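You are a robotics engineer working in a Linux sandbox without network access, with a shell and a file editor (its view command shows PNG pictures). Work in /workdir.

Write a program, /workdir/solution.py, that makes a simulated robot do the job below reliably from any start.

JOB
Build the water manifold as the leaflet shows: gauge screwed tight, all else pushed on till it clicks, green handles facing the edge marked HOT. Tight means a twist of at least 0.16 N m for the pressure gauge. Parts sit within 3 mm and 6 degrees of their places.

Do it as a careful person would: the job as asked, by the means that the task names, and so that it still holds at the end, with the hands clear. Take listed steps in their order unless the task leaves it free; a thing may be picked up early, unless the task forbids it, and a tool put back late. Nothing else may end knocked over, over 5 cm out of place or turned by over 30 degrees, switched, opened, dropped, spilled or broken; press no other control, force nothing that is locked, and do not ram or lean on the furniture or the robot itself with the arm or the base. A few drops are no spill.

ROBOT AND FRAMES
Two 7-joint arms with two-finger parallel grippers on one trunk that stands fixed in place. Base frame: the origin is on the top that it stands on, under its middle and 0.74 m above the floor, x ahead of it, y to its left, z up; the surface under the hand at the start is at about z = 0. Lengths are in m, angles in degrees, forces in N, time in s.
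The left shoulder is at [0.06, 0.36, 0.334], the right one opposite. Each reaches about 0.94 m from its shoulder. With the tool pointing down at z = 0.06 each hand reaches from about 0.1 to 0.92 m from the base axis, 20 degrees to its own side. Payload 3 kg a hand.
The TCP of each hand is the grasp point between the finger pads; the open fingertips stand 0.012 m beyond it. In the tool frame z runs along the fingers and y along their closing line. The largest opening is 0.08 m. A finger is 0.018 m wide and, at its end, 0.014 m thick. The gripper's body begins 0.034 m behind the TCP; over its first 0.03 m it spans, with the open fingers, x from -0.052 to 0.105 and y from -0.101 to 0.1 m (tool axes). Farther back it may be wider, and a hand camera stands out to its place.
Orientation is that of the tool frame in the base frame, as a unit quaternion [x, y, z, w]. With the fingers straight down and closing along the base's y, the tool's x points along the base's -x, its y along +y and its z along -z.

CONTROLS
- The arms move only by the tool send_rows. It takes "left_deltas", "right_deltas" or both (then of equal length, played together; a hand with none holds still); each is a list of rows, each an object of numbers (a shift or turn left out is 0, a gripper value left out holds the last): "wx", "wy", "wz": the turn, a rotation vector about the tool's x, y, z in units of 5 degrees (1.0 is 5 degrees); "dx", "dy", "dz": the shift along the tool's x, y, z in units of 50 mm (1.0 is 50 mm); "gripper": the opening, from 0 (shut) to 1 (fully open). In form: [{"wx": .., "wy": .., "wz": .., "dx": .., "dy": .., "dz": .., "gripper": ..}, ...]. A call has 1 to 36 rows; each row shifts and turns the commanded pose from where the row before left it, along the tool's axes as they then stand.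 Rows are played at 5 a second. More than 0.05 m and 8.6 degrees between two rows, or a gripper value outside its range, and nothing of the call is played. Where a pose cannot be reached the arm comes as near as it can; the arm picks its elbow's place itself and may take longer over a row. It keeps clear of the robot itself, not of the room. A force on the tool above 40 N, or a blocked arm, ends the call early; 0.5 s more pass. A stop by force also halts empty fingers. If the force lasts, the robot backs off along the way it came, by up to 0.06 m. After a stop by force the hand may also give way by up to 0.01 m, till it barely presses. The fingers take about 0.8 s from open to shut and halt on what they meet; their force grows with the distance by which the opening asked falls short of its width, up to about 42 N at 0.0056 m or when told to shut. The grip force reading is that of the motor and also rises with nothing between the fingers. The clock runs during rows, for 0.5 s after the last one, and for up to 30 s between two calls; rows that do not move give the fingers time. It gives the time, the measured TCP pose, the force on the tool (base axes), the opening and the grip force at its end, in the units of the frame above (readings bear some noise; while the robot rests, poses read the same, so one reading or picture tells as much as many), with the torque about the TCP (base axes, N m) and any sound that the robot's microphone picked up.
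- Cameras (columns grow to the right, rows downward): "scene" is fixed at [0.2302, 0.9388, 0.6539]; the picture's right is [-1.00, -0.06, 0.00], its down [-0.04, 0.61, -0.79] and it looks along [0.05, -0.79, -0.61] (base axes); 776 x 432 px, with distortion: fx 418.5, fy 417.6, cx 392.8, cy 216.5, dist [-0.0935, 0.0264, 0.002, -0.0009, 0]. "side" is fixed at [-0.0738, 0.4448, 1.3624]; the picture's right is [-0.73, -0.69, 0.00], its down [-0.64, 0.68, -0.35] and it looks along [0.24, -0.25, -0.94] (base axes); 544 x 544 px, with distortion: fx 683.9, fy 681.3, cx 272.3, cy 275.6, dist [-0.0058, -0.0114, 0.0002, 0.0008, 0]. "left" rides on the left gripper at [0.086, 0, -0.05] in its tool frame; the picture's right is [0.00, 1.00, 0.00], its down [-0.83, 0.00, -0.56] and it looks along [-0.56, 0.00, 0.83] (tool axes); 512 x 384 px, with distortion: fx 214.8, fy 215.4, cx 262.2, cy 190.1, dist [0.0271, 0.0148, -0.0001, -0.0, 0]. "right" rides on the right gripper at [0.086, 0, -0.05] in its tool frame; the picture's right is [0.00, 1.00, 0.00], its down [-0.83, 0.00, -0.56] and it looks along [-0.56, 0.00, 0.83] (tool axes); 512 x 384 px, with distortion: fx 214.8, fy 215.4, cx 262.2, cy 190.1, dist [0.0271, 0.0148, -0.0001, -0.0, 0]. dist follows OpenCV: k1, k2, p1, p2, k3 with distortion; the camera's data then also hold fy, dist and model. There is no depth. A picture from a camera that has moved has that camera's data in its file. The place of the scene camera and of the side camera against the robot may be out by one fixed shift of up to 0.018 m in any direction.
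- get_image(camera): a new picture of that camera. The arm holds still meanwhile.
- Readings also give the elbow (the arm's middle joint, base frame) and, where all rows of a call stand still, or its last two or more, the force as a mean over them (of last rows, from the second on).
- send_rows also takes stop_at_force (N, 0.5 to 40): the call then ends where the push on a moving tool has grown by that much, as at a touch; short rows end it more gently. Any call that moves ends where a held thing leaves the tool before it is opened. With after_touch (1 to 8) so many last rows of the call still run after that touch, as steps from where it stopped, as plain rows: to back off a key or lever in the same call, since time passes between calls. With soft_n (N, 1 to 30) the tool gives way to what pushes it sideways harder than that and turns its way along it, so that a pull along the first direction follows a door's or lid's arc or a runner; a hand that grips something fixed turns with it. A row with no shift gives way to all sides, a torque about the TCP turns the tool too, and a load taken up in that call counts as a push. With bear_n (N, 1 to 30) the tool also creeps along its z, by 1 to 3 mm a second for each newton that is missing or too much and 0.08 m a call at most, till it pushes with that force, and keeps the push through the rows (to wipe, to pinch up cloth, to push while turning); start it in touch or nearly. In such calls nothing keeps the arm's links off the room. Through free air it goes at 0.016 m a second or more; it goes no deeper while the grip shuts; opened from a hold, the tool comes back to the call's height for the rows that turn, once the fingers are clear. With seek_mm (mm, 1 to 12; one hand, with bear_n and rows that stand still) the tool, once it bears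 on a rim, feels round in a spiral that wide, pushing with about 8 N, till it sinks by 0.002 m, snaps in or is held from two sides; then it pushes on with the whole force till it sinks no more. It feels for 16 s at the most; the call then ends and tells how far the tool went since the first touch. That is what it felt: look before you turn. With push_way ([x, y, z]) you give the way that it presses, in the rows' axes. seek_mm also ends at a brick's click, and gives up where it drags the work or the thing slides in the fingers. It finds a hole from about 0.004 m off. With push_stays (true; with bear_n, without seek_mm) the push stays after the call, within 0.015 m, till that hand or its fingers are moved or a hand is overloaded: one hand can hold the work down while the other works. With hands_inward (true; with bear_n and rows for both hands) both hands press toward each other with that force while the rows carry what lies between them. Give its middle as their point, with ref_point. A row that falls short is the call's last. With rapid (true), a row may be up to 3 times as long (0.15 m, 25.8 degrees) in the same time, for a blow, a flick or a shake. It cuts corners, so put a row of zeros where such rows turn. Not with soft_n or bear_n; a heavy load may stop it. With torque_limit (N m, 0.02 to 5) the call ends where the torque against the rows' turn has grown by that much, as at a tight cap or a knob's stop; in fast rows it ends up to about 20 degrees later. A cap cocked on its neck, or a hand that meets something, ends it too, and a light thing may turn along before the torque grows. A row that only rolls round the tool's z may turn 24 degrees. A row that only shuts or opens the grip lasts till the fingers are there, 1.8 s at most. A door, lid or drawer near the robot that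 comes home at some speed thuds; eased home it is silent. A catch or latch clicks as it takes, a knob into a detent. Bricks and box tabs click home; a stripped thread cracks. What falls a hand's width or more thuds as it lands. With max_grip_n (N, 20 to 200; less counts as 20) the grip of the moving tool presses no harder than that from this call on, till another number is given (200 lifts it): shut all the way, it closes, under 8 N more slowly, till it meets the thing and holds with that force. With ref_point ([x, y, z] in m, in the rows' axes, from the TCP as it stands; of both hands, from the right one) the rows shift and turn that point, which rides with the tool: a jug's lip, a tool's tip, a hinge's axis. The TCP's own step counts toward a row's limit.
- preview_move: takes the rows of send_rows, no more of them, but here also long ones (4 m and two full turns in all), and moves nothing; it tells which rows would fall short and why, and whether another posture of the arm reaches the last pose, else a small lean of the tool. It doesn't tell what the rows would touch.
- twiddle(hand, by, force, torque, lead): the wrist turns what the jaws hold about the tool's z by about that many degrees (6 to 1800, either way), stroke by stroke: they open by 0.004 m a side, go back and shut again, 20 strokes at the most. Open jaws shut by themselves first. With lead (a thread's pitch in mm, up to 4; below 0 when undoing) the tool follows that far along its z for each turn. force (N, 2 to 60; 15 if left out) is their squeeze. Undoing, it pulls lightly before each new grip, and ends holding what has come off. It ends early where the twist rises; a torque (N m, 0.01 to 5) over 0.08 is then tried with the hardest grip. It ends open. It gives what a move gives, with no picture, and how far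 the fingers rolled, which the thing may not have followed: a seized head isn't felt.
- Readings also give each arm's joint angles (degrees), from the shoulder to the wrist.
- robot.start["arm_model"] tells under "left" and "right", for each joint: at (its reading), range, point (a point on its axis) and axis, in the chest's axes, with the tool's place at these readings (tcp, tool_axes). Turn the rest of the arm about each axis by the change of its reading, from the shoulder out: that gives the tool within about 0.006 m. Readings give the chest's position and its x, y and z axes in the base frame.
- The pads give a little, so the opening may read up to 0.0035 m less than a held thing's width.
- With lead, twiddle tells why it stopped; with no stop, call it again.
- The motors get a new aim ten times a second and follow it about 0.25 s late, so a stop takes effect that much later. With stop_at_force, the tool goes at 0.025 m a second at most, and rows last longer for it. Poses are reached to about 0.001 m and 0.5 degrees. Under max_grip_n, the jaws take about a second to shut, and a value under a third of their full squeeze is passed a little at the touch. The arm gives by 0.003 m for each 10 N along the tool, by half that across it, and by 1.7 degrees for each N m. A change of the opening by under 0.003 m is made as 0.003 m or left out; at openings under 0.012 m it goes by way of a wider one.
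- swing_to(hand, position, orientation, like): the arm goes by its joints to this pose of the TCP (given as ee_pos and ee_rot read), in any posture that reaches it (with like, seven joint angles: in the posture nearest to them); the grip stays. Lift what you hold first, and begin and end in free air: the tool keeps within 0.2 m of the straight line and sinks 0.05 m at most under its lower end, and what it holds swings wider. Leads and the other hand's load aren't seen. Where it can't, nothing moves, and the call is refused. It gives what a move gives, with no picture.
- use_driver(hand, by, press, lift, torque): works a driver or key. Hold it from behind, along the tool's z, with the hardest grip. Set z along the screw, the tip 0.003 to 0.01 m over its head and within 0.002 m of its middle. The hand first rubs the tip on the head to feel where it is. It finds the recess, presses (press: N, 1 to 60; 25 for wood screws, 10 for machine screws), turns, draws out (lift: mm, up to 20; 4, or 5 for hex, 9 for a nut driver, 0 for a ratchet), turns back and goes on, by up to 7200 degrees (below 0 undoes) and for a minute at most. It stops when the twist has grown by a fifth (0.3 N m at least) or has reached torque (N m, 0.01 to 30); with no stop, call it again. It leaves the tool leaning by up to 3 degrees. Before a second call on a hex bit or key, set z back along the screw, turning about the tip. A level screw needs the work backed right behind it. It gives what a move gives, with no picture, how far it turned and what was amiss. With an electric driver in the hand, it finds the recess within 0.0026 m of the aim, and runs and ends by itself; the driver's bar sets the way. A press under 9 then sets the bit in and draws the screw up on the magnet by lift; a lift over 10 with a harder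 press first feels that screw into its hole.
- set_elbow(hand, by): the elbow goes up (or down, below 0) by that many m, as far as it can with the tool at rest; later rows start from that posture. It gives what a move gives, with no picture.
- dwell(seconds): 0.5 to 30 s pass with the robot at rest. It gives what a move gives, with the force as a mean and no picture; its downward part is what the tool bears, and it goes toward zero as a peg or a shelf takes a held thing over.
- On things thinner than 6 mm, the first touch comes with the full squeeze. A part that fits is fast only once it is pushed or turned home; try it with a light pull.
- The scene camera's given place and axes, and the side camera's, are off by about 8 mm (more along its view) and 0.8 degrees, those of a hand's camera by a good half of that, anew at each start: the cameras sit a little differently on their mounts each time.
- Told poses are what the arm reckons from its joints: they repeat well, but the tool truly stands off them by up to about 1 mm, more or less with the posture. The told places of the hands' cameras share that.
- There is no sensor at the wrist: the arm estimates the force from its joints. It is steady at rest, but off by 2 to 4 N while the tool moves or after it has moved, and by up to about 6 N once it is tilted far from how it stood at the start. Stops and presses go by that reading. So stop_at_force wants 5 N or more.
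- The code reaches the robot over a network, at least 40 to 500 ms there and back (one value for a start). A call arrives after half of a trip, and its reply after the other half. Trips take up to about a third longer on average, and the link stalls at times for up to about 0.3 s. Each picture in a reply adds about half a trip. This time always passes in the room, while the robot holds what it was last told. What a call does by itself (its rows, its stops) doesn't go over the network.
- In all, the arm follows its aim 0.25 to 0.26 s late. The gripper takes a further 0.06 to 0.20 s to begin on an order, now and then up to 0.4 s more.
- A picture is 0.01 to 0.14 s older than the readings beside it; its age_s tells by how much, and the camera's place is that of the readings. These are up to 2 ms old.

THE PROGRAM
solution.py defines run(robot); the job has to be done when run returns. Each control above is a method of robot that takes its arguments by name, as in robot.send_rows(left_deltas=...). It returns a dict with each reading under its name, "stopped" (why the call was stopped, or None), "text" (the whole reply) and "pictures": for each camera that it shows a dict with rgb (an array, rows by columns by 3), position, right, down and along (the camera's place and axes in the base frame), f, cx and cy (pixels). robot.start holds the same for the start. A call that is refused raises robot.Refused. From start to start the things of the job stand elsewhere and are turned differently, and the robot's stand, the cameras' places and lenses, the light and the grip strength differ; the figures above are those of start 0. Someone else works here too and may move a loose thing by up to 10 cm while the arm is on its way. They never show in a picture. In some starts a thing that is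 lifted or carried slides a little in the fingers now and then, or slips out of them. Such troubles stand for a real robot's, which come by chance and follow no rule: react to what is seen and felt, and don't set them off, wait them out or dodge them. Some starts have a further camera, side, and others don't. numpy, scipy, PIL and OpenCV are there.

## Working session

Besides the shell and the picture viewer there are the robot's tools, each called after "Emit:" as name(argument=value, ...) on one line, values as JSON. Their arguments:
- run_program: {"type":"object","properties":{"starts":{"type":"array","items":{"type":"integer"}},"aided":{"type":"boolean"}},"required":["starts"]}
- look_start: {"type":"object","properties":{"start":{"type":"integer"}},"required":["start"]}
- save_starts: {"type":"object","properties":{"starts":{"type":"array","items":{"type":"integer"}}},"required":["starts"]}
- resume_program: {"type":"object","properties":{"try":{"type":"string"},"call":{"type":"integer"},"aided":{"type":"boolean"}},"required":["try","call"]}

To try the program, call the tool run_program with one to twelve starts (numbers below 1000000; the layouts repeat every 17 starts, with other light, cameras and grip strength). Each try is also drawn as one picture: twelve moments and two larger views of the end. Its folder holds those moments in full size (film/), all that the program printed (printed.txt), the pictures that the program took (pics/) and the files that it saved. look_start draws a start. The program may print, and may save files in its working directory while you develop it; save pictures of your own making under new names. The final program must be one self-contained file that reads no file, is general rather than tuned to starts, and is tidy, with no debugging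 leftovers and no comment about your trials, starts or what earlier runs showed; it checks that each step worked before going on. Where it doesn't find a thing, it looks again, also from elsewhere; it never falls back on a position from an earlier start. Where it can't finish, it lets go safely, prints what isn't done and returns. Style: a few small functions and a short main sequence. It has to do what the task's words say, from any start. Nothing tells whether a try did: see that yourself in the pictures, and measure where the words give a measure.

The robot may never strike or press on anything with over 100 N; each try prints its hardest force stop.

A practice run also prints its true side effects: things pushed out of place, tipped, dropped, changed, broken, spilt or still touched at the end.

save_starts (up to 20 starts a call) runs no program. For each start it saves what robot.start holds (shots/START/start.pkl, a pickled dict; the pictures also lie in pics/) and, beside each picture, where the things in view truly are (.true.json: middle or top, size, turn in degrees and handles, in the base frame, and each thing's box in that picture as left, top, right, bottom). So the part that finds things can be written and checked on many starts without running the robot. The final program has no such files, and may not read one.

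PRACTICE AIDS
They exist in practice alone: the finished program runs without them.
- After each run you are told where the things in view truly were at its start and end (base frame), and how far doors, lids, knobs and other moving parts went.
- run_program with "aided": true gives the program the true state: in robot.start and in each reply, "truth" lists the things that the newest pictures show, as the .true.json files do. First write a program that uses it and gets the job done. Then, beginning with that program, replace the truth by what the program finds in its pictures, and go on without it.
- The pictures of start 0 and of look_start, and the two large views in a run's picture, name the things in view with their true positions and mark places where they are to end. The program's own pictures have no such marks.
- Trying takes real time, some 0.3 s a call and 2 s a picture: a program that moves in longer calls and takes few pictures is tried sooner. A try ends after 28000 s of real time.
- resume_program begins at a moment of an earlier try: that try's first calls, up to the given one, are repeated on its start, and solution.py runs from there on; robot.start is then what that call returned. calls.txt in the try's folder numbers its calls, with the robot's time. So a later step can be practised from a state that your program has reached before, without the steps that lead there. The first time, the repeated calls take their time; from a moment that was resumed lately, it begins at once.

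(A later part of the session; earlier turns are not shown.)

```bash
cd /workdir && sed -n 1010,1470p solution.py
```

```text
@dataclass(eq=False)
class Place:
    """Where a part belongs: on which port, at what height its foot meets it, and how much deeper it is home."""
    kind: Kind
    bar: str
    number: int
    mouth: float = PORT_TOP
    depth: float = 0.019
    part: Part = None  # what has been put on
    fast: bool = False  # it has clicked, or is tight
    tries: int = 0
    done: bool = False

    def __str__(self):
        return "%s on %s port %d" % (self.kind.name, self.bar, self.number)

    def frame(self, board):
        return board @ level(port(self.bar, self.number) * FLAT + (self.mouth - self.depth) * UP, 180)


def leaflet_steps():
    valves = {"cold": (2, 3, 4), "hot": (2, 4, 5)}
    return [[Place(GAUGE, "cold", 6, depth=0.01)],
            [Place(STOP, "cold", 5), Place(STOP, "hot", 3), Place(STOP, "hot", 6)],
            *([Place(VALVE, bar, n) for n in valves[bar]] for bar in ("cold", "hot")),
            [Place(ARRESTOR, "cold", 1), Place(ARRESTOR, "hot", 1)],
            *([Place(kind, bar, n, mouth=0.12) for n in valves[bar]]
              for kind, bar in ((BLUE_STUB, "cold"), (RED_STUB, "hot")))]


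FROM_ABOVE = [(0, 30), (0, 15), (30, 30), (-30, 30), (90, 30), (0, 0), (-90, 30), (180, 15)]
FROM_THREE_SIDES = [[(yaw + more, lean) for lean in (0, 15, -20, 35) for more in (0, 30, -30, 60, -60)]
                    for yaw in (0, 110, -110)]
ROUND_THE_BOARD = [(0, -.1), (0, .1), (-.2, 0), (.25, -.35), (0, -.55), (-.25, -.35), (.25, .35), (0, .5), (-.25, .38),
                   (.4, 0)]
LEANS_IN_HOLE = np.array([(0, 0, 0, x, y, 0) for x in range(-18, 19, 3) for y in range(-18, 19, 3)])
SURE, LIKELY, ABSENT = 0.29, 0.2, 0.12  # likenesses
UNSEEN = (Box(np.array([0.62, 0.15, 0.0]), np.eye(3), (0.32, 0.45, 0.27)),  # kept clear of till the table is surveyed
          Box(np.array([0.4, 0.15, 0.0]), np.eye(3), (0.27, 0.5, 0.11)))


class Bench:
    """What is known of the things on the table."""

    def __init__(self, robot):
        self.arms = {hand: Arm(robot, hand, self) for hand in HANDS}
        self.steps = leaflet_steps()
        self.places = [place for places in self.steps for place in places]
        self.fixtures, self.racks, self.holes, self.loose = [], [], [], []
        self.unseen = list(UNSEEN)
        self.tried = []  # tool frames that have not led to the goal
        self.lost_at = None  # where a part was last known to be
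        self.searched = False  # whether all that is missing has been searched for
        self.asides = itertools.cycle(np.array([(0, 0, 0), (0.03, 0.04, 0), (-0.03, -0.04, 0)]))  # to vary the views

    @property
    def board(self):
        return self.arms["right"].board

    @property
    def parts(self):
        return self.loose + [place.part for place in self.places if place.part]

    def things(self, but=None):
        """The solids that stand on the table, racks aside."""
        parts = [solid for part in self.parts if part is not but for solid in part.solids()]
        return TRUNK + PEDESTALS + self.fixtures + parts

    def solids(self, but=None):
        return [TABLE] + WORKSPACE_SIDES + self.unseen + self.racks + self.things(but)

    def missing(self, kind):
        known = self.parts + [arm.load for arm in self.arms.values() if arm.load]
        return sum(place.kind is kind for place in self.places) - sum(part.kind is kind for part in known)

    def in_the_open(self, points, but=None):
        """Which points of the table, near the board, leave a hand room to work."""
        x, y, _ = np.moveaxis(placed(inverse(self.board), points), -1, 0)
        return ((np.abs(x - 0.015) < 0.185) & (np.abs(y) < 0.42) & (room_over(points, PEDESTALS) > 0.16)
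                & (room_over(points, TRUNK) > 0.1)
                & (room_over(points, self.racks + self.things(but), (0.01, 0.1, 0.2)) > 0.045))

    def survey(self):
        """Finds the leaflet and the board from high above, then the cameras' mounts and the parts from closer by."""
        right, aside, self.unseen, self.loose = self.arms["right"], next(self.asides), list(UNSEEN), []
        high = [p for y in (-0.05, 0.1, 0.25) for p in right.look_at([0.36, y, 0] + aside, 0.41, [(0, 15), (0, 25)])]
        board = calibrate(right, high, find_board(high))
        self.unseen[0] = find_leaflet(high, high)
        pictures = []
        for arm in self.arms.values():
            near = placed(board, [0, 0, PORT_TOP]) - [0, 0.05 * MIRROR[arm.hand], 0] + aside / 2
            views = [p for distance, attitudes in (
                (0.2, [(0, 30), (0, 15)]), (0.17, [(90, 30), (90, 15), (60, 15)]), (0.2, [(170, 15), (150, 0)]),
                (0.17, [(-60, 15), (-60, 0), (-40, 15)])) for p in arm.look_at(near, distance, attitudes)]
            board = calibrate(arm, views + high, board) if arm is right else calibrate(arm, views, board, 0.002)
            arm.board = board
            pictures += views + self.look_round(arm)
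        self.fixtures = board_solids(self.board) + [find_leaflet(high, high + pictures)]
        for kind in KINDS:
            points = grid(level(WORK_AREA[0] + kind.stands_at * UP), WORK_AREA[1], 0.003)
            found = parts_seen(kind, self.possible(kind, likely_frames(kind, 0, pictures, points)), pictures, 9)
            self.loose += [part for part, score in found[:self.missing(kind)] if score > SURE]
        self.holes = [Part(part.kind, part.frame) for part in self.loose if part.kind not in (VALVE, STOP)]
        self.racks = [Box(hole.foot * FLAT, self.board[:3, :3], (0.028, 0.028, 0.02)) for hole in self.holes]
        self.unseen = []
        for part in self.loose:
            if part.kind.handle and not any(picture.shows(part.middle, 0.02, 30) for picture in pictures):
                pictures += self.views_of(part.middle, 0.2, [FROM_ABOVE])
                part.frame = fitted_to(part.kind, part.frame, pictures)[0].frame

    def look_round(self, arm):
        """Pictures of the table round the board's end on the arm's side."""
        side = -MIRROR[arm.hand] * np.sign(arm.board[1, 1])
        aims = placed(arm.board, [(0.085, 0.28 * side, 0.05), (-0.115, 0.28 * side, 0.05), (-0.015, 0.37 * side, 0.05)])
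        return [p for aim in aims for p in arm.look_at(aim, 0.23, FROM_ABOVE)]

    def views_of(self, point, distance, sides):
        """Pictures of a point from each side that can be reached, by the arm that is at work or else the nearer."""
        views = []
        away = {arm: norm(arm.tool[:3, 3] - point) + norm(FOOT[arm.hand] - point) / 2 for arm in self.arms.values()}
        for arm in sorted(away, key=away.get):
            if len(views) < min(2, len(sides)) and not arm.other.load:
                views += [p for side in sides for p in arm.look_at(point, distance, side)]
        return views

    def possible(self, kind, frames):
        """Those of the frames at which a part would not stick in something else."""
        return frames[room_gap(carried(kind.core, frames), self.things()) > -0.009]

    def find(self, kind, pictures, middle, half):
        """(part, likeness) of what looks like the kind in an area, however it rests on the table or on other things."""
        board, *bars, leaflet = self.fixtures
        known = bars + [Box(leaflet.centre + 0.04 * leaflet.axes[:, 2], leaflet.axes, leaflet.half)]
        parts = [solid for part in self.parts for solid in part.solids()]
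        unknown = [p.without(known + parts) for p in pictures]
        points = grid(level(middle * FLAT), half, 0.003)
        seen_twice = sum(p.sample(p.open_view(), points + 0.03 * UP) * (norm(points - p.camera[:3, 3], axis=-1) < 0.42)
                         for p in pictures) > min(len(pictures), 2) - 0.5
        frames = [likely_frames(kind, tilt, unknown, points, seen_twice) for tilt in kind.tilts]
        frames += [varied(hole.frame, level(hole.foot + 0.012 * UP), LEANS_IN_HOLE) for hole in self.holes
                   if hole.kind is kind and (np.abs(hole.foot - middle)[:2] < half).all()]
        for height, tilt in itertools.product((0.005, 0.019, 0.04, 0.06), {*kind.tilts, 30, 47, 65, 80, 100, 115}):
            raised = likely_frames(kind, tilt, unknown, points + height * UP, seen_twice)
            gap = room_gap(carried(kind.core, raised), self.racks + [board] + bars + parts)
            frames.append(raised[np.abs(gap) < 0.004])
        frames = self.possible(kind, np.vstack([some[::len(some) // 4000 + 1] for some in frames]))
        return [(part, score) for part, score in parts_seen(kind, frames, pictures, 6)
                if len(self.possible(kind, part.frame[None]))]

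    def slipped(self, part):
        """Notes where a part left the fingers. Right over a free place of its kind, it may have landed on the port."""
        self.miss(part)
        for place in self.places:
            frame = place.frame(self.board)
            if place.kind is part.kind and not place.part and norm((frame[:3, 3] - part.foot) * FLAT) < 0.006:
                place.part = Part(part.kind, frame)

    def forget(self, part):
        self.loose = [other for other in self.loose if other is not part]
        for place in self.places:
            if place.part is part:
                place.part = None

    def miss(self, part):
        self.forget(part)
        self.lost_at, self.searched = part.middle * FLAT, False

    def lose(self, part):
        self.miss(part)
        raise Trouble("the %s is not where it was" % part.kind.name)

    def gone(self, part, pictures):
        """Whether the pictures show the part's place without the part."""
        top, others = placed(part.frame, 0.9 * part.kind.length * UP), self.things(but=part)
        clear = [p for p in pictures if p.shows(top, 0.02, 45) and p.shows(part.middle, 0.02, 45)
                 and room_over(np.linspace(part.middle, p.camera[:3, 3], 30), others, [0]).min() > 0.005]
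        return bool(clear) and likeness(part.kind, part.frame[None], clear, 0.0015)[0] < ABSENT

    def overviews(self):
        """Sets of pictures of one stretch of the table after another, first of where something was lost."""
        aside = next(self.asides)
        if self.lost_at is not None:
            yield self.views_of(self.lost_at + aside / 3, 0.24, FROM_THREE_SIDES)
        for arm in sorted(self.arms.values(), key=lambda a: norm(a.tool[:3, 3] - self.board[:3, 3])):
            yield self.look_round(arm)
        for x, y in ROUND_THE_BOARD:
            yield self.views_of(placed(self.board, [x, y, 0]) + aside, 0.3, FROM_THREE_SIDES)

    def search(self):
        """Finds every part that is missing, taking a close look at each thing that may be one."""
        for pictures in self.overviews():
            self.loose = [part for part in self.loose if not self.gone(part, pictures)]
            for kind in KINDS:
                while self.missing(kind) and self.confirm(self.find(kind, pictures, *TABLE_AREA)):
                    pass
            if not any(map(self.missing, KINDS)):
                return
        self.searched = True
        raise Trouble("one %s is nowhere to be seen" % next(filter(self.missing, KINDS)).name)

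    def confirm(self, candidates):
        """Looks closely at the likeliest candidates in turn, and notes the first part that is really there."""
        seen = []
        for rough, score in candidates:
            if score < LIKELY or len(seen) == 2 or any(norm(rough.middle - spot) < 0.04 for spot in seen):
                continue
            seen.append(rough.middle)
            views = self.views_of(rough.middle, 0.15, FROM_THREE_SIDES)
            found = self.find(rough.kind, views, rough.middle, 0.05) if len(views) > 1 else [(rough, score)]
            if found and found[0][1] > (SURE + LIKELY) / 2:
                self.loose.append(found[0][0])
                return True
        return False


def board_solids(board):
    solids = [Box(board[:3, 3], board[:3, :3], (0.11, 0.2, 0.018))]
    for bar, x in BAR_X.items():
        solids.append(Box(placed(board, [x, 0, 0.037]), board[:3, :3], (0.016, 0.18, 0.02)))
        solids += [Rod(placed(board, port(bar, n) * FLAT), UP, 0.0095, PORT_TOP) for n in range(1, 7)]
    return solids


# ---------------------------------------------------------------- planning a move

FINGER_ROOM, HOVER, STRIDE = 0.008, 0.03, 0.03


@dataclass
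class Station:
    """Tool frames that the arm can follow in straight lines from a posture: from above down to the work, or on."""
    track: np.ndarray
    joints: np.ndarray
    cost: float

    @property
    def tool(self):
        return self.track[3]


@dataclass
class Move:
    """An arm's grasp on a part that suits a goal."""
    arm: Arm
    part: Part
    grasp: Station
    goal: partial
    cost: float


def open_for(kind):
    return 2 * (kind.body[0] + FINGER_ROOM)


def open_round(load):
    """The opening that goes round a load; one that is taken aslant needs more."""
    if not load.aslant:
        return open_for(load.kind)
    x, y, _, radius = load.balls().T
    return min(2 * (np.abs(y) + radius)[np.abs(x) < 0.011 + radius].max(initial=0) + 0.016, OPEN)


def lift(part):
    return 0.055 if part.tilt < 25 and part.kind not in (VALVE, STOP) else 0.07


def descent(tool, rise):
    return [shifted(tool, height * UP) for height in np.linspace(rise, 0, 4)]


def best_station(arm, tracks, costs, balls, solids, near=None):
    """The best of the tracks that the arm can follow with these balls on its tool, or None."""
    if not len(tracks):
        return None
    tracks = np.array(tracks)
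    ends = [carried(balls, tracks[:, k]) for k in {3, tracks.shape[1] - 1}]
    room = np.min([room_gap(at, solids) for at in ends]
                  + [ball_gap(at[:, :len(hand_balls(0))], FEET) - FOOT_ROOM for at in ends], 0)
    tried = sum((np.abs(tracks[:, 3] - frame)[:, :3] < [0.3, 0.3, 0.3, 0.04]).all((1, 2)) for frame in arm.bench.tried)
    costs = costs + 150 * np.maximum(0.008 - room, 0) + 4 * tried
    usable = (room > 0.002) & (tried < 2)
    stations = []
    for k in np.argsort(costs):
        if usable[k] and len(stations) < 3:
            joints, cost = arm.posture_for(tracks[k], balls, solids, near=near)
            if joints is not None:
                stations.append(Station(tracks[k], joints, cost + costs[k]))
    return min(stations, key=lambda station: station.cost, default=None)


def grasps(part, aslant):
    """Groups of tool frames that hold a part, with what speaks against each group; a group holds it alike."""
    kind, axes = part.kind, part.frame[:3, :3]
    if part.tilt < 25:
        heights, leans = kind.grips, [0] if kind is GAUGE and part.on_end else [0, 15, 30, -15, -30, 42, -42]
        leans += [] if part.on_end else [part.tilt, -part.tilt]
    elif part.tilt > 168:
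        heights, leans = [0.008, 0.036] if kind is GAUGE else [kind.length - kind.grips[-1]], [0, 30, 45, 60, -20, -28]
    else:
        heights, leans = kind.grips[::-1] + kind.other_grips, [0, 20, 35, 45, -20, -28]
    for height, lean in itertools.product(heights, leans):
        centre = placed(part.frame, height * UP)
        lowest = 0.0145 * np.cos(np.radians(lean)) + 0.0095 * np.sin(np.radians(abs(lean)))
        centre[2] = max(centre[2], (part.balls() @ [0, 0, 1, -1]).min() + lowest, lowest)
        against = 0.015 * abs(lean) + 0.4 * (lean < 0) + 1.0 * (abs(lean) > 30 and part.on_end)
        against += 0.3 * heights.index(height)
        if not part.on_end:
            for yaw in range(0, 360, 12 if aslant else 180):
                off_middle = abs(height - kind.length / 2) * abs(np.sin(np.radians(yaw)))
                if off_middle < 0.02:
                    yield [pose(centre, attitude(heading(axes[:, 2]) + yaw, lean))], against + 100 * off_middle
        elif kind.handle:
            for spin, cost in ((0, 0), (20, 0.8), (-20, 0.8), (35, 1.5), (-35, 1.5), (180, 3), (150, 4), (210, 4)):
                yield [pose(centre, attitude(heading(-axes[:, 0]) + spin, lean))], against + cost
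        else:
            yield [pose(centre, attitude(yaw, lean)) for yaw in range(0, 360, 10)], against


def seat(arm, load, place, near=None):
    """The station at which a load, given in the tool's frame, sits at its place."""
    kind, balls = load.kind, hand_balls(open_for(load.kind))
    if kind is GAUGE:
        if angle_between(load.frame[:3, 2], -UP) > 3 or norm(load.middle[:2]) > 0.0025:
            return None
        balls = np.vstack([np.c_[balls[:, :3] @ turn(UP, spin), balls[:, 3]] for spin in range(0, 360, 30)])
    tools = [place.frame(arm.board) @ level(np.zeros(3), spin) @ inverse(load.frame)
             for spin in ([0] if kind.handle else range(0, 360, 15))]
    costs = np.array([0.004 * angle_between(tool[:3, 0], -arm.board[:3, 0])
                      + 0.04 * max(angle_between(tool[:3, 2], -UP) - 32, 0) for tool in tools])
    tracks = [descent(tool, place.depth + HOVER) for tool in tools]
    return best_station(arm, tracks, costs, balls, arm.bench.solids(but=place.part), near)


def rest(arm, load, holes, spots, near=None):
    """The station at which a load can be set down: upright if it may be, in an empty hole of its rack or on a spot."""
    kind, bench = load.kind, arm.bench
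    rests = [(hole.foot, 0, 0) for hole in holes if hole.kind is kind and room_over(hole.foot, bench.things()) > 0.012]
    tilts = [0] * (kind is not GAUGE) + [90, -90, 100, -100, 108, -108] + [180] * (180 in kind.tilts)
    rests += [(spot, tilt, 1 + abs(tilt) / 20 + rank / 10) for rank, spot in enumerate(spots) for tilt in tilts]
    rests = [(spot, tilt, cost) for spot, tilt, cost in rests if abs(tilt) == 90 or not load.aslant]
    held_tilt = heading((attitude(0) @ load.frame[:3, 2])[[2, 0]])
    tracks, costs, next_grasps = [], [], []
    for (spot, tilt, cost), yaw in itertools.product(rests, range(0, 360, 20)):
        axes = attitude(yaw, tilt - held_tilt)
        handle, _, along = (axes @ load.frame[:3, :3]).T
        if axes[2, 2] < -0.25 and not (kind.handle and handle[2] < -0.35):
            foot = spot + kind.at_rest(angle_between(along, UP), heading(along), kind.length / 2)[:3, 3]
            tracks.append(descent(pose(foot - axes @ load.foot, axes), 0.06))
            costs.append(cost + (0.01 * angle_between(handle, -bench.board[:3, 0]) if kind.handle else 0))
            next_grasps.append(pose(spot + 0.03 * (along * FLAT + UP), attitude(heading(along), 45)) if along[2] < 0.9
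                               else level(UP))
    if not tracks:
        return None
    cramped = room_gap(carried(hand_balls(OPEN), np.array(next_grasps)), bench.solids()) < 0.01
    balls = hand_balls(open_round(load))
    return best_station(arm, tracks, np.array(costs) + 5 * cramped, balls, bench.solids(), near)


def set_aside(bench, point, beyond=0.0):
    """The goal of setting a load down well in the open, near the point but beyond this distance from it."""
    points = grid(bench.board, (0.2, 0.42), 0.01)
    points = points[bench.in_the_open(points) & (norm(points - point, axis=-1) > beyond)]
    room = room_over(points, bench.racks + bench.things(), (0.01, 0.1, 0.2))
    points, spots = points[np.argsort(norm(points - point, axis=1) - 10 * np.minimum(room, 0.09))], []
    while len(points) and len(spots) < 6:
        spots.append(points[0])
        points = points[norm(points - points[0], axis=1) > 0.07]
    return partial(rest, holes=[hole for hole in bench.holes if norm(hole.foot - point) >= beyond], spots=spots)


def in_the_way(bench, part):
    """The parts that keep a hand from taking this one. Those in racks count only if it has fallen over."""
    near = [other for other in bench.loose if other is not part and norm(other.middle - part.middle) < 0.14
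            and not (part.on_end and room_over(other.foot, bench.racks) < 0)]
    loose, bench.loose = bench.loose, [other for other in bench.loose if other not in near]
    move, bench.loose = near and plan_aside(bench, [part], part.middle), loose
    balls = carried(hand_balls(open_round(part.in_hand(move.grasp.tool))), move.grasp.track) if move else None
    return [other for other in near if move and room_gap(balls, other.solids()).min() < 0.008]


def frees(bench, part, push, goals):
    """Whether a hand could take the part to one of the goals, once it is pushed this far."""
    before, part.frame = part.frame, shifted(part.frame, push)
    move, part.frame = plan(bench, [part], goals), before
    return move is not None


def ways_out(bench, part, goals):
    """(way, what speaks against it) for the pushes that free a part, or else bring it nearer to open table."""
    spacing, reach = 0.005, part.kind.radius + 0.003
    points = grid(level(part.middle * FLAT), 0.3, spacing)
    room = room_over(points, bench.racks + bench.things(but=part))
    left = np.where(bench.in_the_open(points, but=part), 0.0, 9.0)
    for _ in range(90):
        beside = ndimage.grey_erosion(left, structure=-norm(grid(np.eye(4), spacing, spacing), axis=-1))
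        left = np.minimum(left, beside + 0.03 * ramp(room, reach + 0.004, reach - 0.004))
    ways = np.array([turn(UP, yaw)[:, 0] for yaw in range(0, 360, 15)])
    cells = len(points) // 2 + ways.T[:2, :, None] * np.linspace(0, STRIDE, 7) / spacing
    ahead, room_ahead = (ndimage.map_coordinates(values, cells, order=1) for values in (left, room))
    clear = room_ahead.min(1) >= np.minimum(room_ahead[:, 0], reach) - 0.001
    gain = np.minimum((ahead[:, 0] - ahead[:, -1]) / STRIDE, 1)
    freeing = np.array([ok and frees(bench, part, STRIDE * way, goals) for way, ok in zip(ways, clear)])
    against = np.where(freeing, 4 - 3 * ndimage.uniform_filter1d(freeing * 1.0, 3, mode="wrap") - gain, 7 - 3 * gain)
    return [(ways[k], against[k]) for k in np.flatnonzero(freeing | clear & (gain > 0))]


def shove(arm, load, part, ways, near=None):
    """The station from which a long load, with its foot low behind a part, pushes the part along one of the ways."""
    balls, tracks, costs = part.balls(), [], []
    top = (balls @ [0, 0, 1, 1]).max()
    overhang = 0.42 if top < 0.035 else 0.05  # a tall part would tip if it were pushed at its top
    sway = 12 if load.kind is ARRESTOR else 6  # a slanting load may swing in the fingers, the more so if heavy
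    for (way, against), yaw, lean in itertools.product(ways, range(0, 360, 15), range(-60, 65, 15)):
        axes = attitude(yaw, lean)
        along = axes @ load.frame[:3, 2]
        if along[2] > 0.75 and -0.55 < along @ way < overhang:
            low = 0.004 + load.kind.radius * norm(along[:2])
            meets_at = (top - low) / along[2] if along @ way > 0.05 else 0.005
            behind = ((part.middle - balls[:, :3]) @ way + balls[:, 3]).max() + load.kind.radius + 0.005
            foot = (part.middle - behind * way - meets_at * along) * FLAT + low * UP
            tool = pose(foot - axes @ load.foot, axes)
            tracks.append(descent(tool, 0.05) + [shifted(tool, k * (STRIDE + 0.005) * way) for k in (0.5, 1)])
            costs.append(against + sway * norm(along[:2]) + 0.5 * abs(axes[:, 0] @ way) + 1.0 * (along @ way > 0.05))
    balls = np.vstack([hand_balls(2 * load.kind.body[0]), load.balls()])
    return best_station(arm, tracks, np.array(costs), balls, arm.bench.solids(but=part), near)


def plan(bench, parts, goals, aslant=False):
    """The easiest move that takes one of the parts so that one of the goals can be met, or None.

    A goal gives the station for an arm and its load, or None; earlier goals are preferred.
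    """
    best, stations = None, {}
    idle = {arm: np.allclose(arm.joints, PARKED[arm.hand], atol=10) for arm in bench.arms.values()}
    options = [(against + 2 * norm(part.foot - FOOT[arm.hand]) + 0.3 * idle[arm], arm, part, tools)
               for part in parts for tools, against in grasps(part, aslant) for arm in bench.arms.values()]
    for against, arm, part, tools in sorted(options, key=lambda option: option[0]):
        if best and against + (10 if aslant else 1.2) > best.cost:
            break
        balls = hand_balls(open_round(part.in_hand(tools[0])))
        grasp = best_station(arm, [descent(tool, lift(part)) for tool in tools], 0, balls, bench.solids())
        if grasp is None:
            continue
        load = part.in_hand(grasp.tool)
        for rank, goal in enumerate(goals):
            key = (arm, goal, part.kind, *np.round(load.frame[:3, [2, 3, 0 if part.kind.handle else 2]], 3).ravel())
            if key not in stations:
                stations[key] = goal(arm, load)
            if stations[key]:
                cost = against + grasp.cost + stations[key].cost + rank
                cost += 0.002 * np.abs(grasp.joints - stations[key].joints).sum()
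                if best is None or cost < best.cost:
                    best = Move(arm, part, grasp, goal, cost)
    return best


def plan_aside(bench, parts, point, beyond=0.0):
    """A move that sets one of the parts down in the open; taking it aslant is the last resort."""
    goals = [set_aside(bench, point, beyond)]
    return plan(bench, parts, goals) or plan(bench, [part for part in parts if not part.on_end], goals, aslant=True)
```

```bash
cd /workdir && sed -n 1470,1830p solution.py
```

```text
    return plan(bench, parts, goals) or plan(bench, [part for part in parts if not part.on_end], goals, aslant=True)


# ---------------------------------------------------------------- handling the parts

PUSH = 31  # N: what a push fit is pressed with
TIGHT, THREAD_LEAD = 0.28, 1.4  # N m, and mm a turn
HANDLE_SLACK = (2, 2.5, 3, 3.5)  # degrees, after each try


def approach(move):
    """Brings the open hand above the part."""
    move.arm.set_opening(open_round(move.part.in_hand(move.grasp.tool)))
    move.arm.travel(move.grasp.joints)


def grip(move, frame):
    """Goes down and closes the fingers on the part, which is now known to be at this frame."""
    arm, part, opening = move.arm, move.part, move.arm.opening
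    tool, part.frame = frame @ inverse(part.frame) @ move.grasp.tool, frame
    arm.line(shifted(tool, lift(part) * UP))
    try:
        arm.ease_to(tool)
    except Trouble:
        if part in arm.bench.loose:
            arm.bench.miss(part)
        raise
    arm.set_opening(0)
    if not (2 * part.kind.body[0] - 0.005 if part.tilt < 25 else 0.008) < arm.opening < opening - 0.009:
        arm.set_opening(opening)
        arm.bench.lose(part)
    arm.bench.forget(part)
    arm.load = part.in_hand(arm.tool)
    if not arm.load.aslant:
        arm.load.frame[1, 3] = 0  # the fingers centre it


def pick(move):
    """Lifts a loose part, going by one more look from above it."""
    arm, part, bench = move.arm, move.part, move.arm.bench
    approach(move)
    picture = arm.look()
    frame, score = spotted(part, picture)
    if score < LIKELY:
        bench.lose(part)
    for other in bench.loose:
        if other is not part and bench.gone(other, [picture]):
            bench.lose(other)
    for hole in bench.holes:
        if part.on_end and norm(hole.foot - frame[:3, 3]) < 0.006:
            hole.frame = frame
    grip(move, frame)
    arm.ease_to(shifted(arm.aim, lift(part) * UP))


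def let_go(arm, rise):
    kind, arm.load = arm.load.kind, None
    arm.set_opening(max(arm.opening + FINGER_ROOM, open_for(kind)))
    arm.rise(rise)


def bring(arm, goal, swayed=True):
    """Carries the load to the goal's station, anew if there is no way there or it shifts in the fingers."""
    for _ in range(5):
        station = goal(arm, arm.load, near=arm.joints)
        if station is None:
            break
        with suppress(NoWay):
            arm.travel(station.joints)
            frame = shift_of(arm.load, arm.look(), swayed)
            if frame is None:
                return station
            arm.load.frame = frame
    raise Trouble("the hand cannot bring the %s where it should go" % arm.load.kind.name)


def feel_in(arm):
    """Feels round for the hole under the load."""
    arm.send([{"dx": 0.0}] * 3, bear_n=8, seek_mm=4, push_way=(arm.tool[:3, :3].T @ -UP).tolist())


def press(arm, place, home):
    """Pushes the load down a little at a time, giving way sideways: hard only once it is in. True if it clicks."""
    at_rest = arm.force
    for _ in range(24):
        push, left = arm.force - at_rest, arm.tool[2, 3] - home[2, 3]
        limit = PUSH + 2 * min(place.tries, 2) if left < place.depth - 0.007 else GENTLE + 3
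        if push[2] > limit or left < -0.006:
            break
        aside = 0.0001 * push * FLAT * (norm(push[:2]) > 3)
        deeper = min(0.00023 * (limit + 3 - push[2]), max(left, 0) + 0.002, 0.007)
        reply = arm.line(shifted(arm.aim, aside - deeper * UP), step=0.002)
        if "snap" in reply["text"] or "click" in reply["text"]:
            return True
        if reply["stopped"]:
            break
    return False


def push_on(arm, place, home):
    """Pushes the load home; where it lands on the rim, it is tried a little to each side."""
    sides = unit(home[:3, :2].T * FLAT)
    for aside in np.array([(0, 0), (3, 0), (-3, 0), (0, 3), (0, -3), (6, 0), (-6, 0)]) / 1000 @ sides:
        above = shifted(home, aside + (place.depth + 0.004) * UP)
        arm.ease_to(above)
        clicked = press(arm, place, home)
        left = arm.tool[2, 3] - home[2, 3]
        if clicked or left < place.depth - 0.008:
            place.fast = holds(arm, above) and (clicked or left < 0.003)
            return
        arm.line(shifted(arm.tool, 0.007 * UP))
    raise Trouble("the %s does not go on" % place)


def holds(arm, above):
    """Takes the push off and tries the part with a light pull toward the frame above it, which sets it straight."""
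    height = arm.tool[2, 3]
    arm.line(shifted(above, (height + 0.002 - above[2, 3]) * UP))
    return arm.tool[2, 3] - height < 0.001


def screw_in(arm, place, home):
    """Sets the gauge into its socket and turns it till it is tight."""
    arm.ease_to(shifted(home, (place.depth + 0.004) * UP))
    arm.line(home, step=0.003, stop_at_force=6)
    feel_in(arm)
    if arm.tool[2, 3] - home[2, 3] > place.depth - 0.0015:
        raise Trouble("the gauge does not go into its socket")
    if twist(arm, 720):
        twist(arm, -1080)
        arm.set_opening(0)
        arm.rise(HOVER)
        raise Trouble("the gauge binds early in its thread")
    tighten(arm, place)


def twist(arm, degrees):
    """Turns the gauge along its thread. Gives the reason why that ended early, or None."""
    lead, torque = (THREAD_LEAD, TIGHT) if degrees > 0 else (-THREAD_LEAD, 2 * TIGHT)
    return arm.read(arm.robot.twiddle(hand=arm.hand, by=degrees, lead=lead, torque=torque))["stopped"]


def tighten(arm, place):
    place.fast = "torque" in str(twist(arm, 1080) or twist(arm, 1080))


def leave(arm, place):
    """Lets go of a part at its place, and looks whether it sits right."""
    kind, frame = place.kind, place.frame(arm.board)
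    place.part, slack = Part(kind, frame), HANDLE_SLACK[place.tries]
    place.tries += 1
    let_go(arm, place.depth + HOVER)
    askew = 0
    if kind.handle:
        pictures = arm.bench.views_of(place.part.middle, 0.15, [FROM_ABOVE]) or [arm.look()]
        place.part, _ = fitted_to(kind, frame, pictures)
        askew = angle_between(place.part.frame[:3, 0], frame[:3, 0])
    place.done = place.fast and askew < slack


def fit(arm, places):
    """Fits the load at whichever of the places suits best."""
    seats = [seat(arm, arm.load, place, arm.joints) for place in places]
    place = places[np.argmin([rank + station.cost if station else np.inf for rank, station in enumerate(seats)])]
    home = bring(arm, partial(seat, place=place), swayed=False).tool
    (screw_in if place.kind is GAUGE else push_on)(arm, place, home)
    leave(arm, place)


def correct(bench, place):
    """Takes hold of a part at its place again, to turn its handle right or to make it fast."""
    move = plan(bench, [place.part], [partial(seat, place=place)])
    if move is None:
        raise Trouble("there is no room for the hand at the %s" % place)
    arm = move.arm
    approach(move)
    grip(move, pose(place.frame(arm.board)[:3, 3], place.part.frame[:3, :3]))
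    if place.kind.handle:
        axes = place.frame(arm.board)[:3, :3] @ arm.load.frame[:3, :3].T
        arm.line(pose(arm.aim[:3, 3], axes), stop_at_force=2 * GENTLE)
    if place.kind is GAUGE:
        tighten(arm, place)
    elif not place.fast:
        start = arm.tool
        press(arm, place, start)
        place.fast = holds(arm, start)
    leave(arm, place)


def put_down(arm, goal=None):
    """Sets the load down: in its rack, or on open table."""
    bench, kind = arm.bench, arm.load.kind
    home = bring(arm, goal or set_aside(bench, arm.tool[:3, 3] * FLAT)).tool
    part = Part(kind, home @ arm.load.frame)
    in_rack = room_over(part.foot, bench.racks) < 0
    if not arm.line(shifted(home, (0.01 + 0.02 * in_rack) * UP), stop_at_force=GENTLE)["stopped"]:
        arm.line(shifted(home, -0.04 * UP), step=0.002, stop_at_force=6)
    if in_rack and arm.tool[2, 3] - home[2, 3] > 0.006:
        feel_in(arm)
    if in_rack and arm.tool[2, 3] - home[2, 3] > 0.006:
        bench.holes = [hole for hole in bench.holes if norm(hole.foot - part.foot) > 0.01]
        raise Trouble("the %s does not go into its rack" % kind.name)
    bench.miss(part)
    let_go(arm, 0.07)
    if part.tilt < 12:
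        bench.loose.append(Part(kind, level(part.foot, heading(part.frame[:3, 0]))))
        follow(arm, bench.loose[-1], 0.008)
    else:  # it may roll, and is searched for
        bench.tried.append(home)


def follow(arm, part, reach):
    """Looks for a part near where it should be: from where the hand is, or from above if some of it may be hidden."""
    bench, spot = arm.bench, part.middle * FLAT + part.kind.stands_at * part.on_end * UP
    looks = [lambda: [arm.look()]] * (not part.kind.handle) + [lambda: bench.views_of(part.middle, 0.2, [FROM_ABOVE])]
    for look in looks:
        pictures = [picture for picture in look() if picture.shows(part.middle, part.kind.radius + 0.004, 65)]
        frames = likely_frames(part.kind, round(part.tilt), pictures, grid(level(spot), reach, 0.002))
        for found, score in parts_seen(part.kind, frames, pictures, 2):
            if score > SURE:
                part.frame = found.frame
                return
    bench.lose(part)


def nudge(bench, part, goals):
    """Pushes a part that no hand can take toward open table till one can, with a long part for a stick."""
    sticks = [other for other in bench.loose if other is not part and other.kind.length >= 0.1 and other.on_end]
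    ways = ways_out(bench, part, goals)
    move = plan(bench, sticks, [partial(shove, part=part, ways=ways)])
    if move is None:
        bench.lose(part)
    arm = move.arm
    pick(move)
    for _ in range(8):
        station, before = bring(arm, partial(shove, part=part, ways=ways)), part.foot
        way = unit(station.track[-1][:3, 3] - station.tool[:3, 3])
        arm.ease_to(station.tool)
        arm.line(station.track[-1], step=0.003, stop_at_force=GENTLE)
        arm.line(shifted(arm.aim, -0.004 * way))
        arm.rise(0.05)
        part.frame = shifted(part.frame, STRIDE * way)
        follow(arm, part, STRIDE)
        if (part.foot - before) @ way < 0.003 or plan(bench, [part], goals):
            break
        ways = ways_out(bench, part, goals)
    put_down(arm)


# ---------------------------------------------------------------- the job

def make_ready(bench, parts, seats):
    """Where no part can go straight to its place: sets one, or what is in its way, down elsewhere, or pushes it."""
    point = parts[0].middle * FLAT
    if move := plan_aside(bench, parts, point) or plan_aside(bench, in_the_way(bench, parts[0]), point, beyond=0.18):
        pick(move)
        put_down(move.arm, move.goal)
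    else:
        nudge(bench, parts[0], seats)


def advance(bench, step):
    """Does the next thing that brings a step of the leaflet nearer to being done. True once it is."""
    places = [place for place in step if not place.done and place.tries < len(HANDLE_SLACK)]
    if not places:
        return True
    parts = [part for part in bench.loose if part.kind is places[0].kind]
    seats = [partial(seat, place=place) for place in places]
    begun = [place for place in places if place.part]
    if holders := [arm for arm in bench.arms.values() if arm.load]:
        put_down(holders[0])
    elif any(map(bench.missing, KINDS)) and not (bench.searched and parts + begun):
        bench.search()
    elif begun:
        correct(bench, begun[0])
    elif move := plan(bench, parts, seats):
        pick(move)
        fit(move.arm, places)
    else:
        make_ready(bench, parts, seats)
    return False


def look_over(bench):
    bench.survey()
    return True


def clear_hands(bench):
    for arm in sorted(bench.arms.values(), key=lambda arm: not arm.load):
        if arm.load:
            put_down(arm)
        arm.travel(PARKED[arm.hand])
    return True


def back_off(bench):
    """Takes the hands up and away from whatever they are near."""
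    for arm in bench.arms.values():
        if room_gap(carried(arm.tool_balls(), arm.tool[None]), bench.solids())[0] < 0.015:
            arm.rise(0.05)


def persevere(robot, bench, action, *details):
    """Repeats an action till it reports that it is through, backing off after each setback. False if it never does."""
    setbacks = []
    for _ in range(40):
        try:
            if action(bench, *details):
                return True
        except Exception as trouble:
            print("Setback:", trouble)
            setbacks.append(str(trouble))
            with suppress(Trouble, robot.Refused):
                back_off(bench)
            if setbacks.count(str(trouble)) > 5:
                break
    return False


def run(robot):
    bench = Bench(robot)
    if persevere(robot, bench, look_over):
        for step in bench.steps:
            if not persevere(robot, bench, advance, step):
                break
    persevere(robot, bench, clear_hands)
    print("Not done:", ", ".join(str(place) for place in bench.places if not place.done) or "nothing")
```

Emit:
run_program(starts=[120,121,122,123,124,125])

```text
start 120: the program ran to its end; ended at 1113 s after 672 calls; force stops 0; side effects: none; picture: runs/046_start120/film.png
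truly, at the start (base frame, m): copper hammer arrestor middle [0.235, -0.195, 0.053], turned -98.0 degrees; green-handled valve middle [0.132, -0.027, 0.03], turned -58.0 degrees; red pipe stub middle [0.23, 0.58, 0.05], turned -90.0 degrees; brass end stop middle [0.244, 0.461, 0.015], turned -90.0 degrees; green-handled valve middle [0.105, -0.108, 0.03], turned -62.0 degrees; red pipe stub middle [0.285, 0.53, 0.05], turned -90.0 degrees; green-handled valve middle [0.231, -0.053, 0.03], turned -95.0 degrees; red pipe stub middle [0.34, 0.58, 0.05], turned -90.0 degrees; brass end stop middle [0.303, 0.458, 0.015], turned -65.0 degrees; copper hammer arrestor middle [0.3, -0.195, 0.053], turned -98.0 degrees; green-handled valve middle [0.297, -0.062, 0.03], turned -70.0 degrees; blue pipe stub middle [0.23, 0.53, 0.05], turned -90.0 degrees; green-handled valve middle [0.477, -0.054, 0.03], turned -62.0 degrees; blue pipe stub middle [0.285, 0.58, 0.05], turned -90.0 degrees; green-handled valve middle [0.408, -0.115, 0.03], turned -72.0 degrees; blue pipe stub middle [0.34, 0.53, 0.05], turned -90.0 degrees
truly, at the end (base frame, m): copper hammer arrestor middle [0.267, 0.335, 0.113], turned -128.0 degrees; green-handled valve middle [0.261, 0.277, 0.09], turned -91.0 degrees; red pipe stub middle [0.267, 0.104, 0.15], turned -135.0 degrees; brass end stop middle [0.267, 0.045, 0.075], turned 135.0 degrees; green-handled valve middle [0.261, 0.103, 0.09], turned -90.0 degrees; red pipe stub middle [0.267, 0.162, 0.15], turned -120.0 degrees; green-handled valve middle [0.261, 0.161, 0.09], turned -92.0 degrees; red pipe stub middle [0.267, 0.278, 0.15], turned -120.0 degrees; brass end stop middle [0.267, 0.219, 0.075], turned -97.0 degrees; copper hammer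 arrestor middle [0.363, 0.335, 0.113], turned -99.0 degrees; green-handled valve middle [0.357, 0.219, 0.09], turned -92.0 degrees; blue pipe stub middle [0.363, 0.162, 0.15], turned -135.0 degrees; green-handled valve middle [0.357, 0.161, 0.09], turned -91.0 degrees; blue pipe stub middle [0.362, 0.22, 0.15], turned -156.0 degrees; green-handled valve middle [0.357, 0.277, 0.09], turned -90.0 degrees; blue pipe stub middle [0.362, 0.278, 0.15], turned -150.0 degrees
Setback: the end stop is not where it was
Not done: nothing

start 121: the program ran to its end; ended at 1009 s after 629 calls; force stops 0; side effects: none; picture: runs/046_start121/film.png
truly, at the start (base frame, m): copper hammer arrestor middle [0.235, -0.195, 0.053], turned -98.0 degrees; green-handled valve middle [0.088, 0.075, 0.03], turned -95.0 degrees; red pipe stub middle [0.23, 0.58, 0.05], turned -90.0 degrees; brass end stop middle [0.23, 0.439, 0.015], turned -130.0 degrees; green-handled valve middle [0.161, -0.044, 0.03], turned -71.0 degrees; red pipe stub middle [0.285, 0.53, 0.05], turned -90.0 degrees; green-handled valve middle [0.292, -0.049, 0.03], turned -71.0 degrees; red pipe stub middle [0.34, 0.58, 0.05], turned -90.0 degrees; brass end stop middle [0.31, 0.465, 0.015], turned -97.0 degrees; copper hammer arrestor middle [0.3, -0.195, 0.053], turned -98.0 degrees; green-handled valve middle [0.298, -0.12, 0.03], turned -89.0 degrees; blue pipe stub middle [0.23, 0.53, 0.05], turned -90.0 degrees; green-handled valve middle [0.385, -0.059, 0.03], turned -91.0 degrees; blue pipe stub middle [0.285, 0.58, 0.05], turned -90.0 degrees; green-handled valve middle [0.383, -0.114, 0.03], turned -99.0 degrees; blue pipe stub middle [0.34, 0.53, 0.05], turned -90.0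 degrees
truly, at the end (base frame, m): copper hammer arrestor middle [0.267, 0.335, 0.113], turned -113.0 degrees; green-handled valve middle [0.261, 0.277, 0.09], turned -90.0 degrees; red pipe stub middle [0.268, 0.103, 0.15], turned -135.0 degrees; brass end stop middle [0.267, 0.045, 0.075], turned 125.0 degrees; green-handled valve middle [0.357, 0.277, 0.09], turned -90.0 degrees; red pipe stub middle [0.266, 0.161, 0.15], turned -120.0 degrees; green-handled valve middle [0.261, 0.161, 0.09], turned -92.0 degrees; red pipe stub middle [0.267, 0.278, 0.15], turned -120.0 degrees; brass end stop middle [0.267, 0.219, 0.075], turned 8.0 degrees; copper hammer arrestor middle [0.363, 0.335, 0.113], turned -98.0 degrees; green-handled valve middle [0.261, 0.103, 0.09], turned -90.0 degrees; blue pipe stub middle [0.363, 0.161, 0.15], turned -135.0 degrees; green-handled valve middle [0.357, 0.161, 0.09], turned -91.0 degrees; blue pipe stub middle [0.365, 0.219, 0.151], turned -151.0 degrees; green-handled valve middle [0.358, 0.219, 0.09], turned -90.0 degrees; blue pipe stub middle [0.363, 0.277, 0.15], turned -150.0 degrees
Not done: nothing

start 122: the program ran to its end; ended at 1284 s after 666 calls; force stops 1, the hardest at 40 N; side effects: none; picture: runs/046_start122/film.png
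truly, at the start (base frame, m): copper hammer arrestor middle [0.235, -0.195, 0.053], turned -98.0 degrees; green-handled valve middle [0.12, -0.017, 0.03], turned -90.0 degrees; red pipe stub middle [0.23, 0.58, 0.05], turned -90.0 degrees; brass end stop middle [0.209, 0.446, 0.015], turned -64.0 degrees; green-handled valve middle [0.222, -0.116, 0.03], turned -102.0 degrees; red pipe stub middle [0.285, 0.53, 0.05], turned -90.0 degrees; green-handled valve middle [0.28, -0.053, 0.03], turned -90.0 degrees; red pipe stub middle [0.34, 0.58, 0.05], turned -90.0 degrees; brass end stop middle [0.298, 0.441, 0.015], turned -99.0 degrees; copper hammer arrestor middle [0.3, -0.195, 0.053], turned -98.0 degrees; green-handled valve middle [0.208, -0.047, 0.03], turned -125.0 degrees; blue pipe stub middle [0.23, 0.53, 0.05], turned -90.0 degrees; green-handled valve middle [0.485, -0.02, 0.03], turned -54.0 degrees; blue pipe stub middle [0.285, 0.58, 0.05], turned -90.0 degrees; green-handled valve middle [0.483, -0.095, 0.03], turned -128.0 degrees; blue pipe stub middle [0.34, 0.53, 0.05], turned -90.0 degrees
truly, at the end (base frame, m): copper hammer arrestor middle [0.267, 0.335, 0.113], turned -113.0 degrees; green-handled valve middle [0.261, 0.277, 0.09], turned -91.0 degrees; red pipe stub middle [0.267, 0.103, 0.15], turned -135.0 degrees; brass end stop middle [0.267, 0.045, 0.075], turned -179.0 degrees; green-handled valve middle [0.261, 0.103, 0.09], turned -90.0 degrees; red pipe stub middle [0.267, 0.161, 0.15], turned -120.0 degrees; green-handled valve middle [0.261, 0.161, 0.09], turned -90.0 degrees; red pipe stub middle [0.267, 0.277, 0.15], turned -130.0 degrees; brass end stop middle [0.267, 0.219, 0.075], turned -158.0 degrees; copper hammer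 arrestor middle [0.363, 0.335, 0.113], turned -98.0 degrees; green-handled valve middle [0.357, 0.219, 0.09], turned -90.0 degrees; blue pipe stub middle [0.363, 0.161, 0.15], turned -135.0 degrees; green-handled valve middle [0.357, 0.277, 0.09], turned -89.0 degrees; blue pipe stub middle [0.363, 0.219, 0.15], turned -150.0 degrees; green-handled valve middle [0.357, 0.161, 0.09], turned -89.0 degrees; blue pipe stub middle [0.364, 0.277, 0.15], turned -150.0 degrees
Not done: nothing

start 123: the program ran to its end; ended at 1158 s after 647 calls; force stops 0; side effects: none; picture: runs/046_start123/film.png
truly, at the start (base frame, m): copper hammer arrestor middle [0.235, -0.195, 0.053], turned -98.0 degrees; green-handled valve middle [0.145, 0.018, 0.03], turned -81.0 degrees; red pipe stub middle [0.23, 0.58, 0.05], turned -90.0 degrees; brass end stop middle [0.23, 0.459, 0.015], turned -110.0 degrees; green-handled valve middle [0.216, -0.117, 0.03], turned -88.0 degrees; red pipe stub middle [0.285, 0.53, 0.05], turned -90.0 degrees; green-handled valve middle [0.239, -0.07, 0.03], turned -103.0 degrees; red pipe stub middle [0.34, 0.58, 0.05], turned -90.0 degrees; brass end stop middle [0.295, 0.431, 0.015], turned -83.0 degrees; copper hammer arrestor middle [0.3, -0.195, 0.053], turned -98.0 degrees; green-handled valve middle [0.31, -0.133, 0.03], turned -86.0 degrees; blue pipe stub middle [0.23, 0.53, 0.05], turned -90.0 degrees; green-handled valve middle [0.403, -0.05, 0.03], turned -77.0 degrees; blue pipe stub middle [0.285, 0.58, 0.05], turned -90.0 degrees; green-handled valve middle [0.303, -0.063, 0.03], turned -68.0 degrees; blue pipe stub middle [0.34, 0.53, 0.05], turned -90.0 degrees
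truly, at the end (base frame, m): copper hammer arrestor middle [0.267, 0.335, 0.113], turned -113.0 degrees; green-handled valve middle [0.357, 0.161, 0.09], turned -89.0 degrees; red pipe stub middle [0.267, 0.103, 0.15], turned -135.0 degrees; brass end stop middle [0.267, 0.219, 0.075], turned 176.0 degrees; green-handled valve middle [0.261, 0.103, 0.09], turned -91.0 degrees; red pipe stub middle [0.267, 0.161, 0.15], turned -120.0 degrees; green-handled valve middle [0.261, 0.277, 0.09], turned -91.0 degrees; red pipe stub middle [0.267, 0.277, 0.15], turned -120.0 degrees; brass end stop middle [0.267, 0.045, 0.075], turned 157.0 degrees; copper hammer arrestor middle [0.363, 0.335, 0.113], turned -98.0 degrees; green-handled valve middle [0.357, 0.277, 0.09], turned -89.0 degrees; blue pipe stub middle [0.362, 0.161, 0.15], turned -150.0 degrees; green-handled valve middle [0.357, 0.219, 0.09], turned -89.0 degrees; blue pipe stub middle [0.363, 0.219, 0.15], turned -150.0 degrees; green-handled valve middle [0.261, 0.161, 0.09], turned -91.0 degrees; blue pipe stub middle [0.362, 0.277, 0.15], turned -150.0 degrees
Setback: the end stop is not where it was
Not done: nothing

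start 124: the program ran to its end; ended at 1186 s after 710 calls; force stops 0; side effects: none; picture: runs/046_start124/film.png
truly, at the start (base frame, m): copper hammer arrestor middle [0.235, -0.195, 0.053], turned -98.0 degrees; green-handled valve middle [0.113, -0.026, 0.03], turned -91.0 degrees; red pipe stub middle [0.23, 0.58, 0.05], turned -90.0 degrees; brass end stop middle [0.166, 0.399, 0.015], turned -109.0 degrees; green-handled valve middle [0.152, -0.094, 0.03], turned -103.0 degrees; red pipe stub middle [0.285, 0.53, 0.05], turned -90.0 degrees; green-handled valve middle [0.272, -0.063, 0.03], turned -81.0 degrees; red pipe stub middle [0.34, 0.58, 0.05], turned -90.0 degrees; brass end stop middle [0.295, 0.461, 0.015], turned -45.0 degrees; copper hammer arrestor middle [0.3, -0.195, 0.053], turned -98.0 degrees; green-handled valve middle [0.269, -0.131, 0.03], turned -95.0 degrees; blue pipe stub middle [0.23, 0.53, 0.05], turned -90.0 degrees; green-handled valve middle [0.383, -0.062, 0.03], turned -102.0 degrees; blue pipe stub middle [0.285, 0.58, 0.05], turned -90.0 degrees; green-handled valve middle [0.444, -0.121, 0.03], turned -94.0 degrees; blue pipe stub middle [0.34, 0.53, 0.05], turned -90.0 degrees
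truly, at the end (base frame, m): copper hammer arrestor middle [0.267, 0.335, 0.113], turned -113.0 degrees; green-handled valve middle [0.357, 0.161, 0.09], turned -91.0 degrees; red pipe stub middle [0.268, 0.103, 0.15], turned -135.0 degrees; brass end stop middle [0.267, 0.045, 0.075], turned 10.0 degrees; green-handled valve middle [0.357, 0.219, 0.09], turned -91.0 degrees; red pipe stub middle [0.267, 0.161, 0.15], turned -120.0 degrees; green-handled valve middle [0.261, 0.161, 0.09], turned -90.0 degrees; red pipe stub middle [0.267, 0.277, 0.15], turned -110.0 degrees; brass end stop middle [0.267, 0.219, 0.075], turned 76.0 degrees; copper hammer arrestor middle [0.363, 0.335, 0.113], turned -98.0 degrees; green-handled valve middle [0.262, 0.103, 0.09], turned -91.0 degrees; blue pipe stub middle [0.363, 0.161, 0.15], turned -135.0 degrees; green-handled valve middle [0.261, 0.277, 0.09], turned -91.0 degrees; blue pipe stub middle [0.363, 0.219, 0.15], turned -150.0 degrees; green-handled valve middle [0.357, 0.277, 0.09], turned -89.0 degrees; blue pipe stub middle [0.363, 0.277, 0.15], turned -150.0 degrees
Not done: nothing

start 125: the program ran to its end; ended at 1424 s after 787 calls; force stops 0; side effects: none; picture: runs/046_start125/film.png
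truly, at the start (base frame, m): copper hammer arrestor middle [0.235, -0.195, 0.053], turned -98.0 degrees; green-handled valve middle [0.099, 0.022, 0.03], turned -129.0 degrees; red pipe stub middle [0.23, 0.58, 0.05], turned -90.0 degrees; brass end stop middle [0.207, 0.459, 0.015], turned -119.0 degrees; green-handled valve middle [0.156, -0.124, 0.03], turned -117.0 degrees; red pipe stub middle [0.285, 0.53, 0.05], turned -90.0 degrees; green-handled valve middle [0.262, -0.047, 0.03], turned -77.0 degrees; red pipe stub middle [0.34, 0.58, 0.05], turned -90.0 degrees; brass end stop middle [0.261, 0.468, 0.015], turned -101.0 degrees; copper hammer arrestor middle [0.3, -0.195, 0.053], turned -98.0 degrees; green-handled valve middle [0.248, -0.134, 0.03], turned -100.0 degrees; blue pipe stub middle [0.23, 0.53, 0.05], turned -90.0 degrees; green-handled valve middle [0.347, -0.063, 0.03], turned -70.0 degrees; blue pipe stub middle [0.285, 0.58, 0.05], turned -90.0 degrees; green-handled valve middle [0.437, -0.086, 0.03], turned -69.0 degrees; blue pipe stub middle [0.34, 0.53, 0.05], turned -90.0 degrees
truly, at the end (base frame, m): copper hammer arrestor middle [0.267, 0.335, 0.113], turned -113.0 degrees; green-handled valve middle [0.261, 0.161, 0.09], turned -90.0 degrees; red pipe stub middle [0.267, 0.103, 0.15], turned -135.0 degrees; brass end stop middle [0.267, 0.045, 0.075], turned 157.0 degrees; green-handled valve middle [0.261, 0.277, 0.09], turned -89.0 degrees; red pipe stub middle [0.267, 0.161, 0.15], turned -120.0 degrees; green-handled valve middle [0.357, 0.161, 0.09], turned -89.0 degrees; red pipe stub middle [0.267, 0.277, 0.15], turned -110.0 degrees; brass end stop middle [0.267, 0.219, 0.075], turned -41.0 degrees; copper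 hammer arrestor middle [0.363, 0.335, 0.113], turned -98.0 degrees; green-handled valve middle [0.261, 0.103, 0.09], turned -89.0 degrees; blue pipe stub middle [0.363, 0.161, 0.15], turned -135.0 degrees; green-handled valve middle [0.357, 0.219, 0.09], turned -90.0 degrees; blue pipe stub middle [0.363, 0.219, 0.15], turned -150.0 degrees; green-handled valve middle [0.357, 0.277, 0.09], turned -90.0 degrees; blue pipe stub middle [0.364, 0.277, 0.15], turned -150.0 degrees
Setback: the valve slipped out of the right hand
Setback: the valve slipped out of the right hand
Not done: nothing
```

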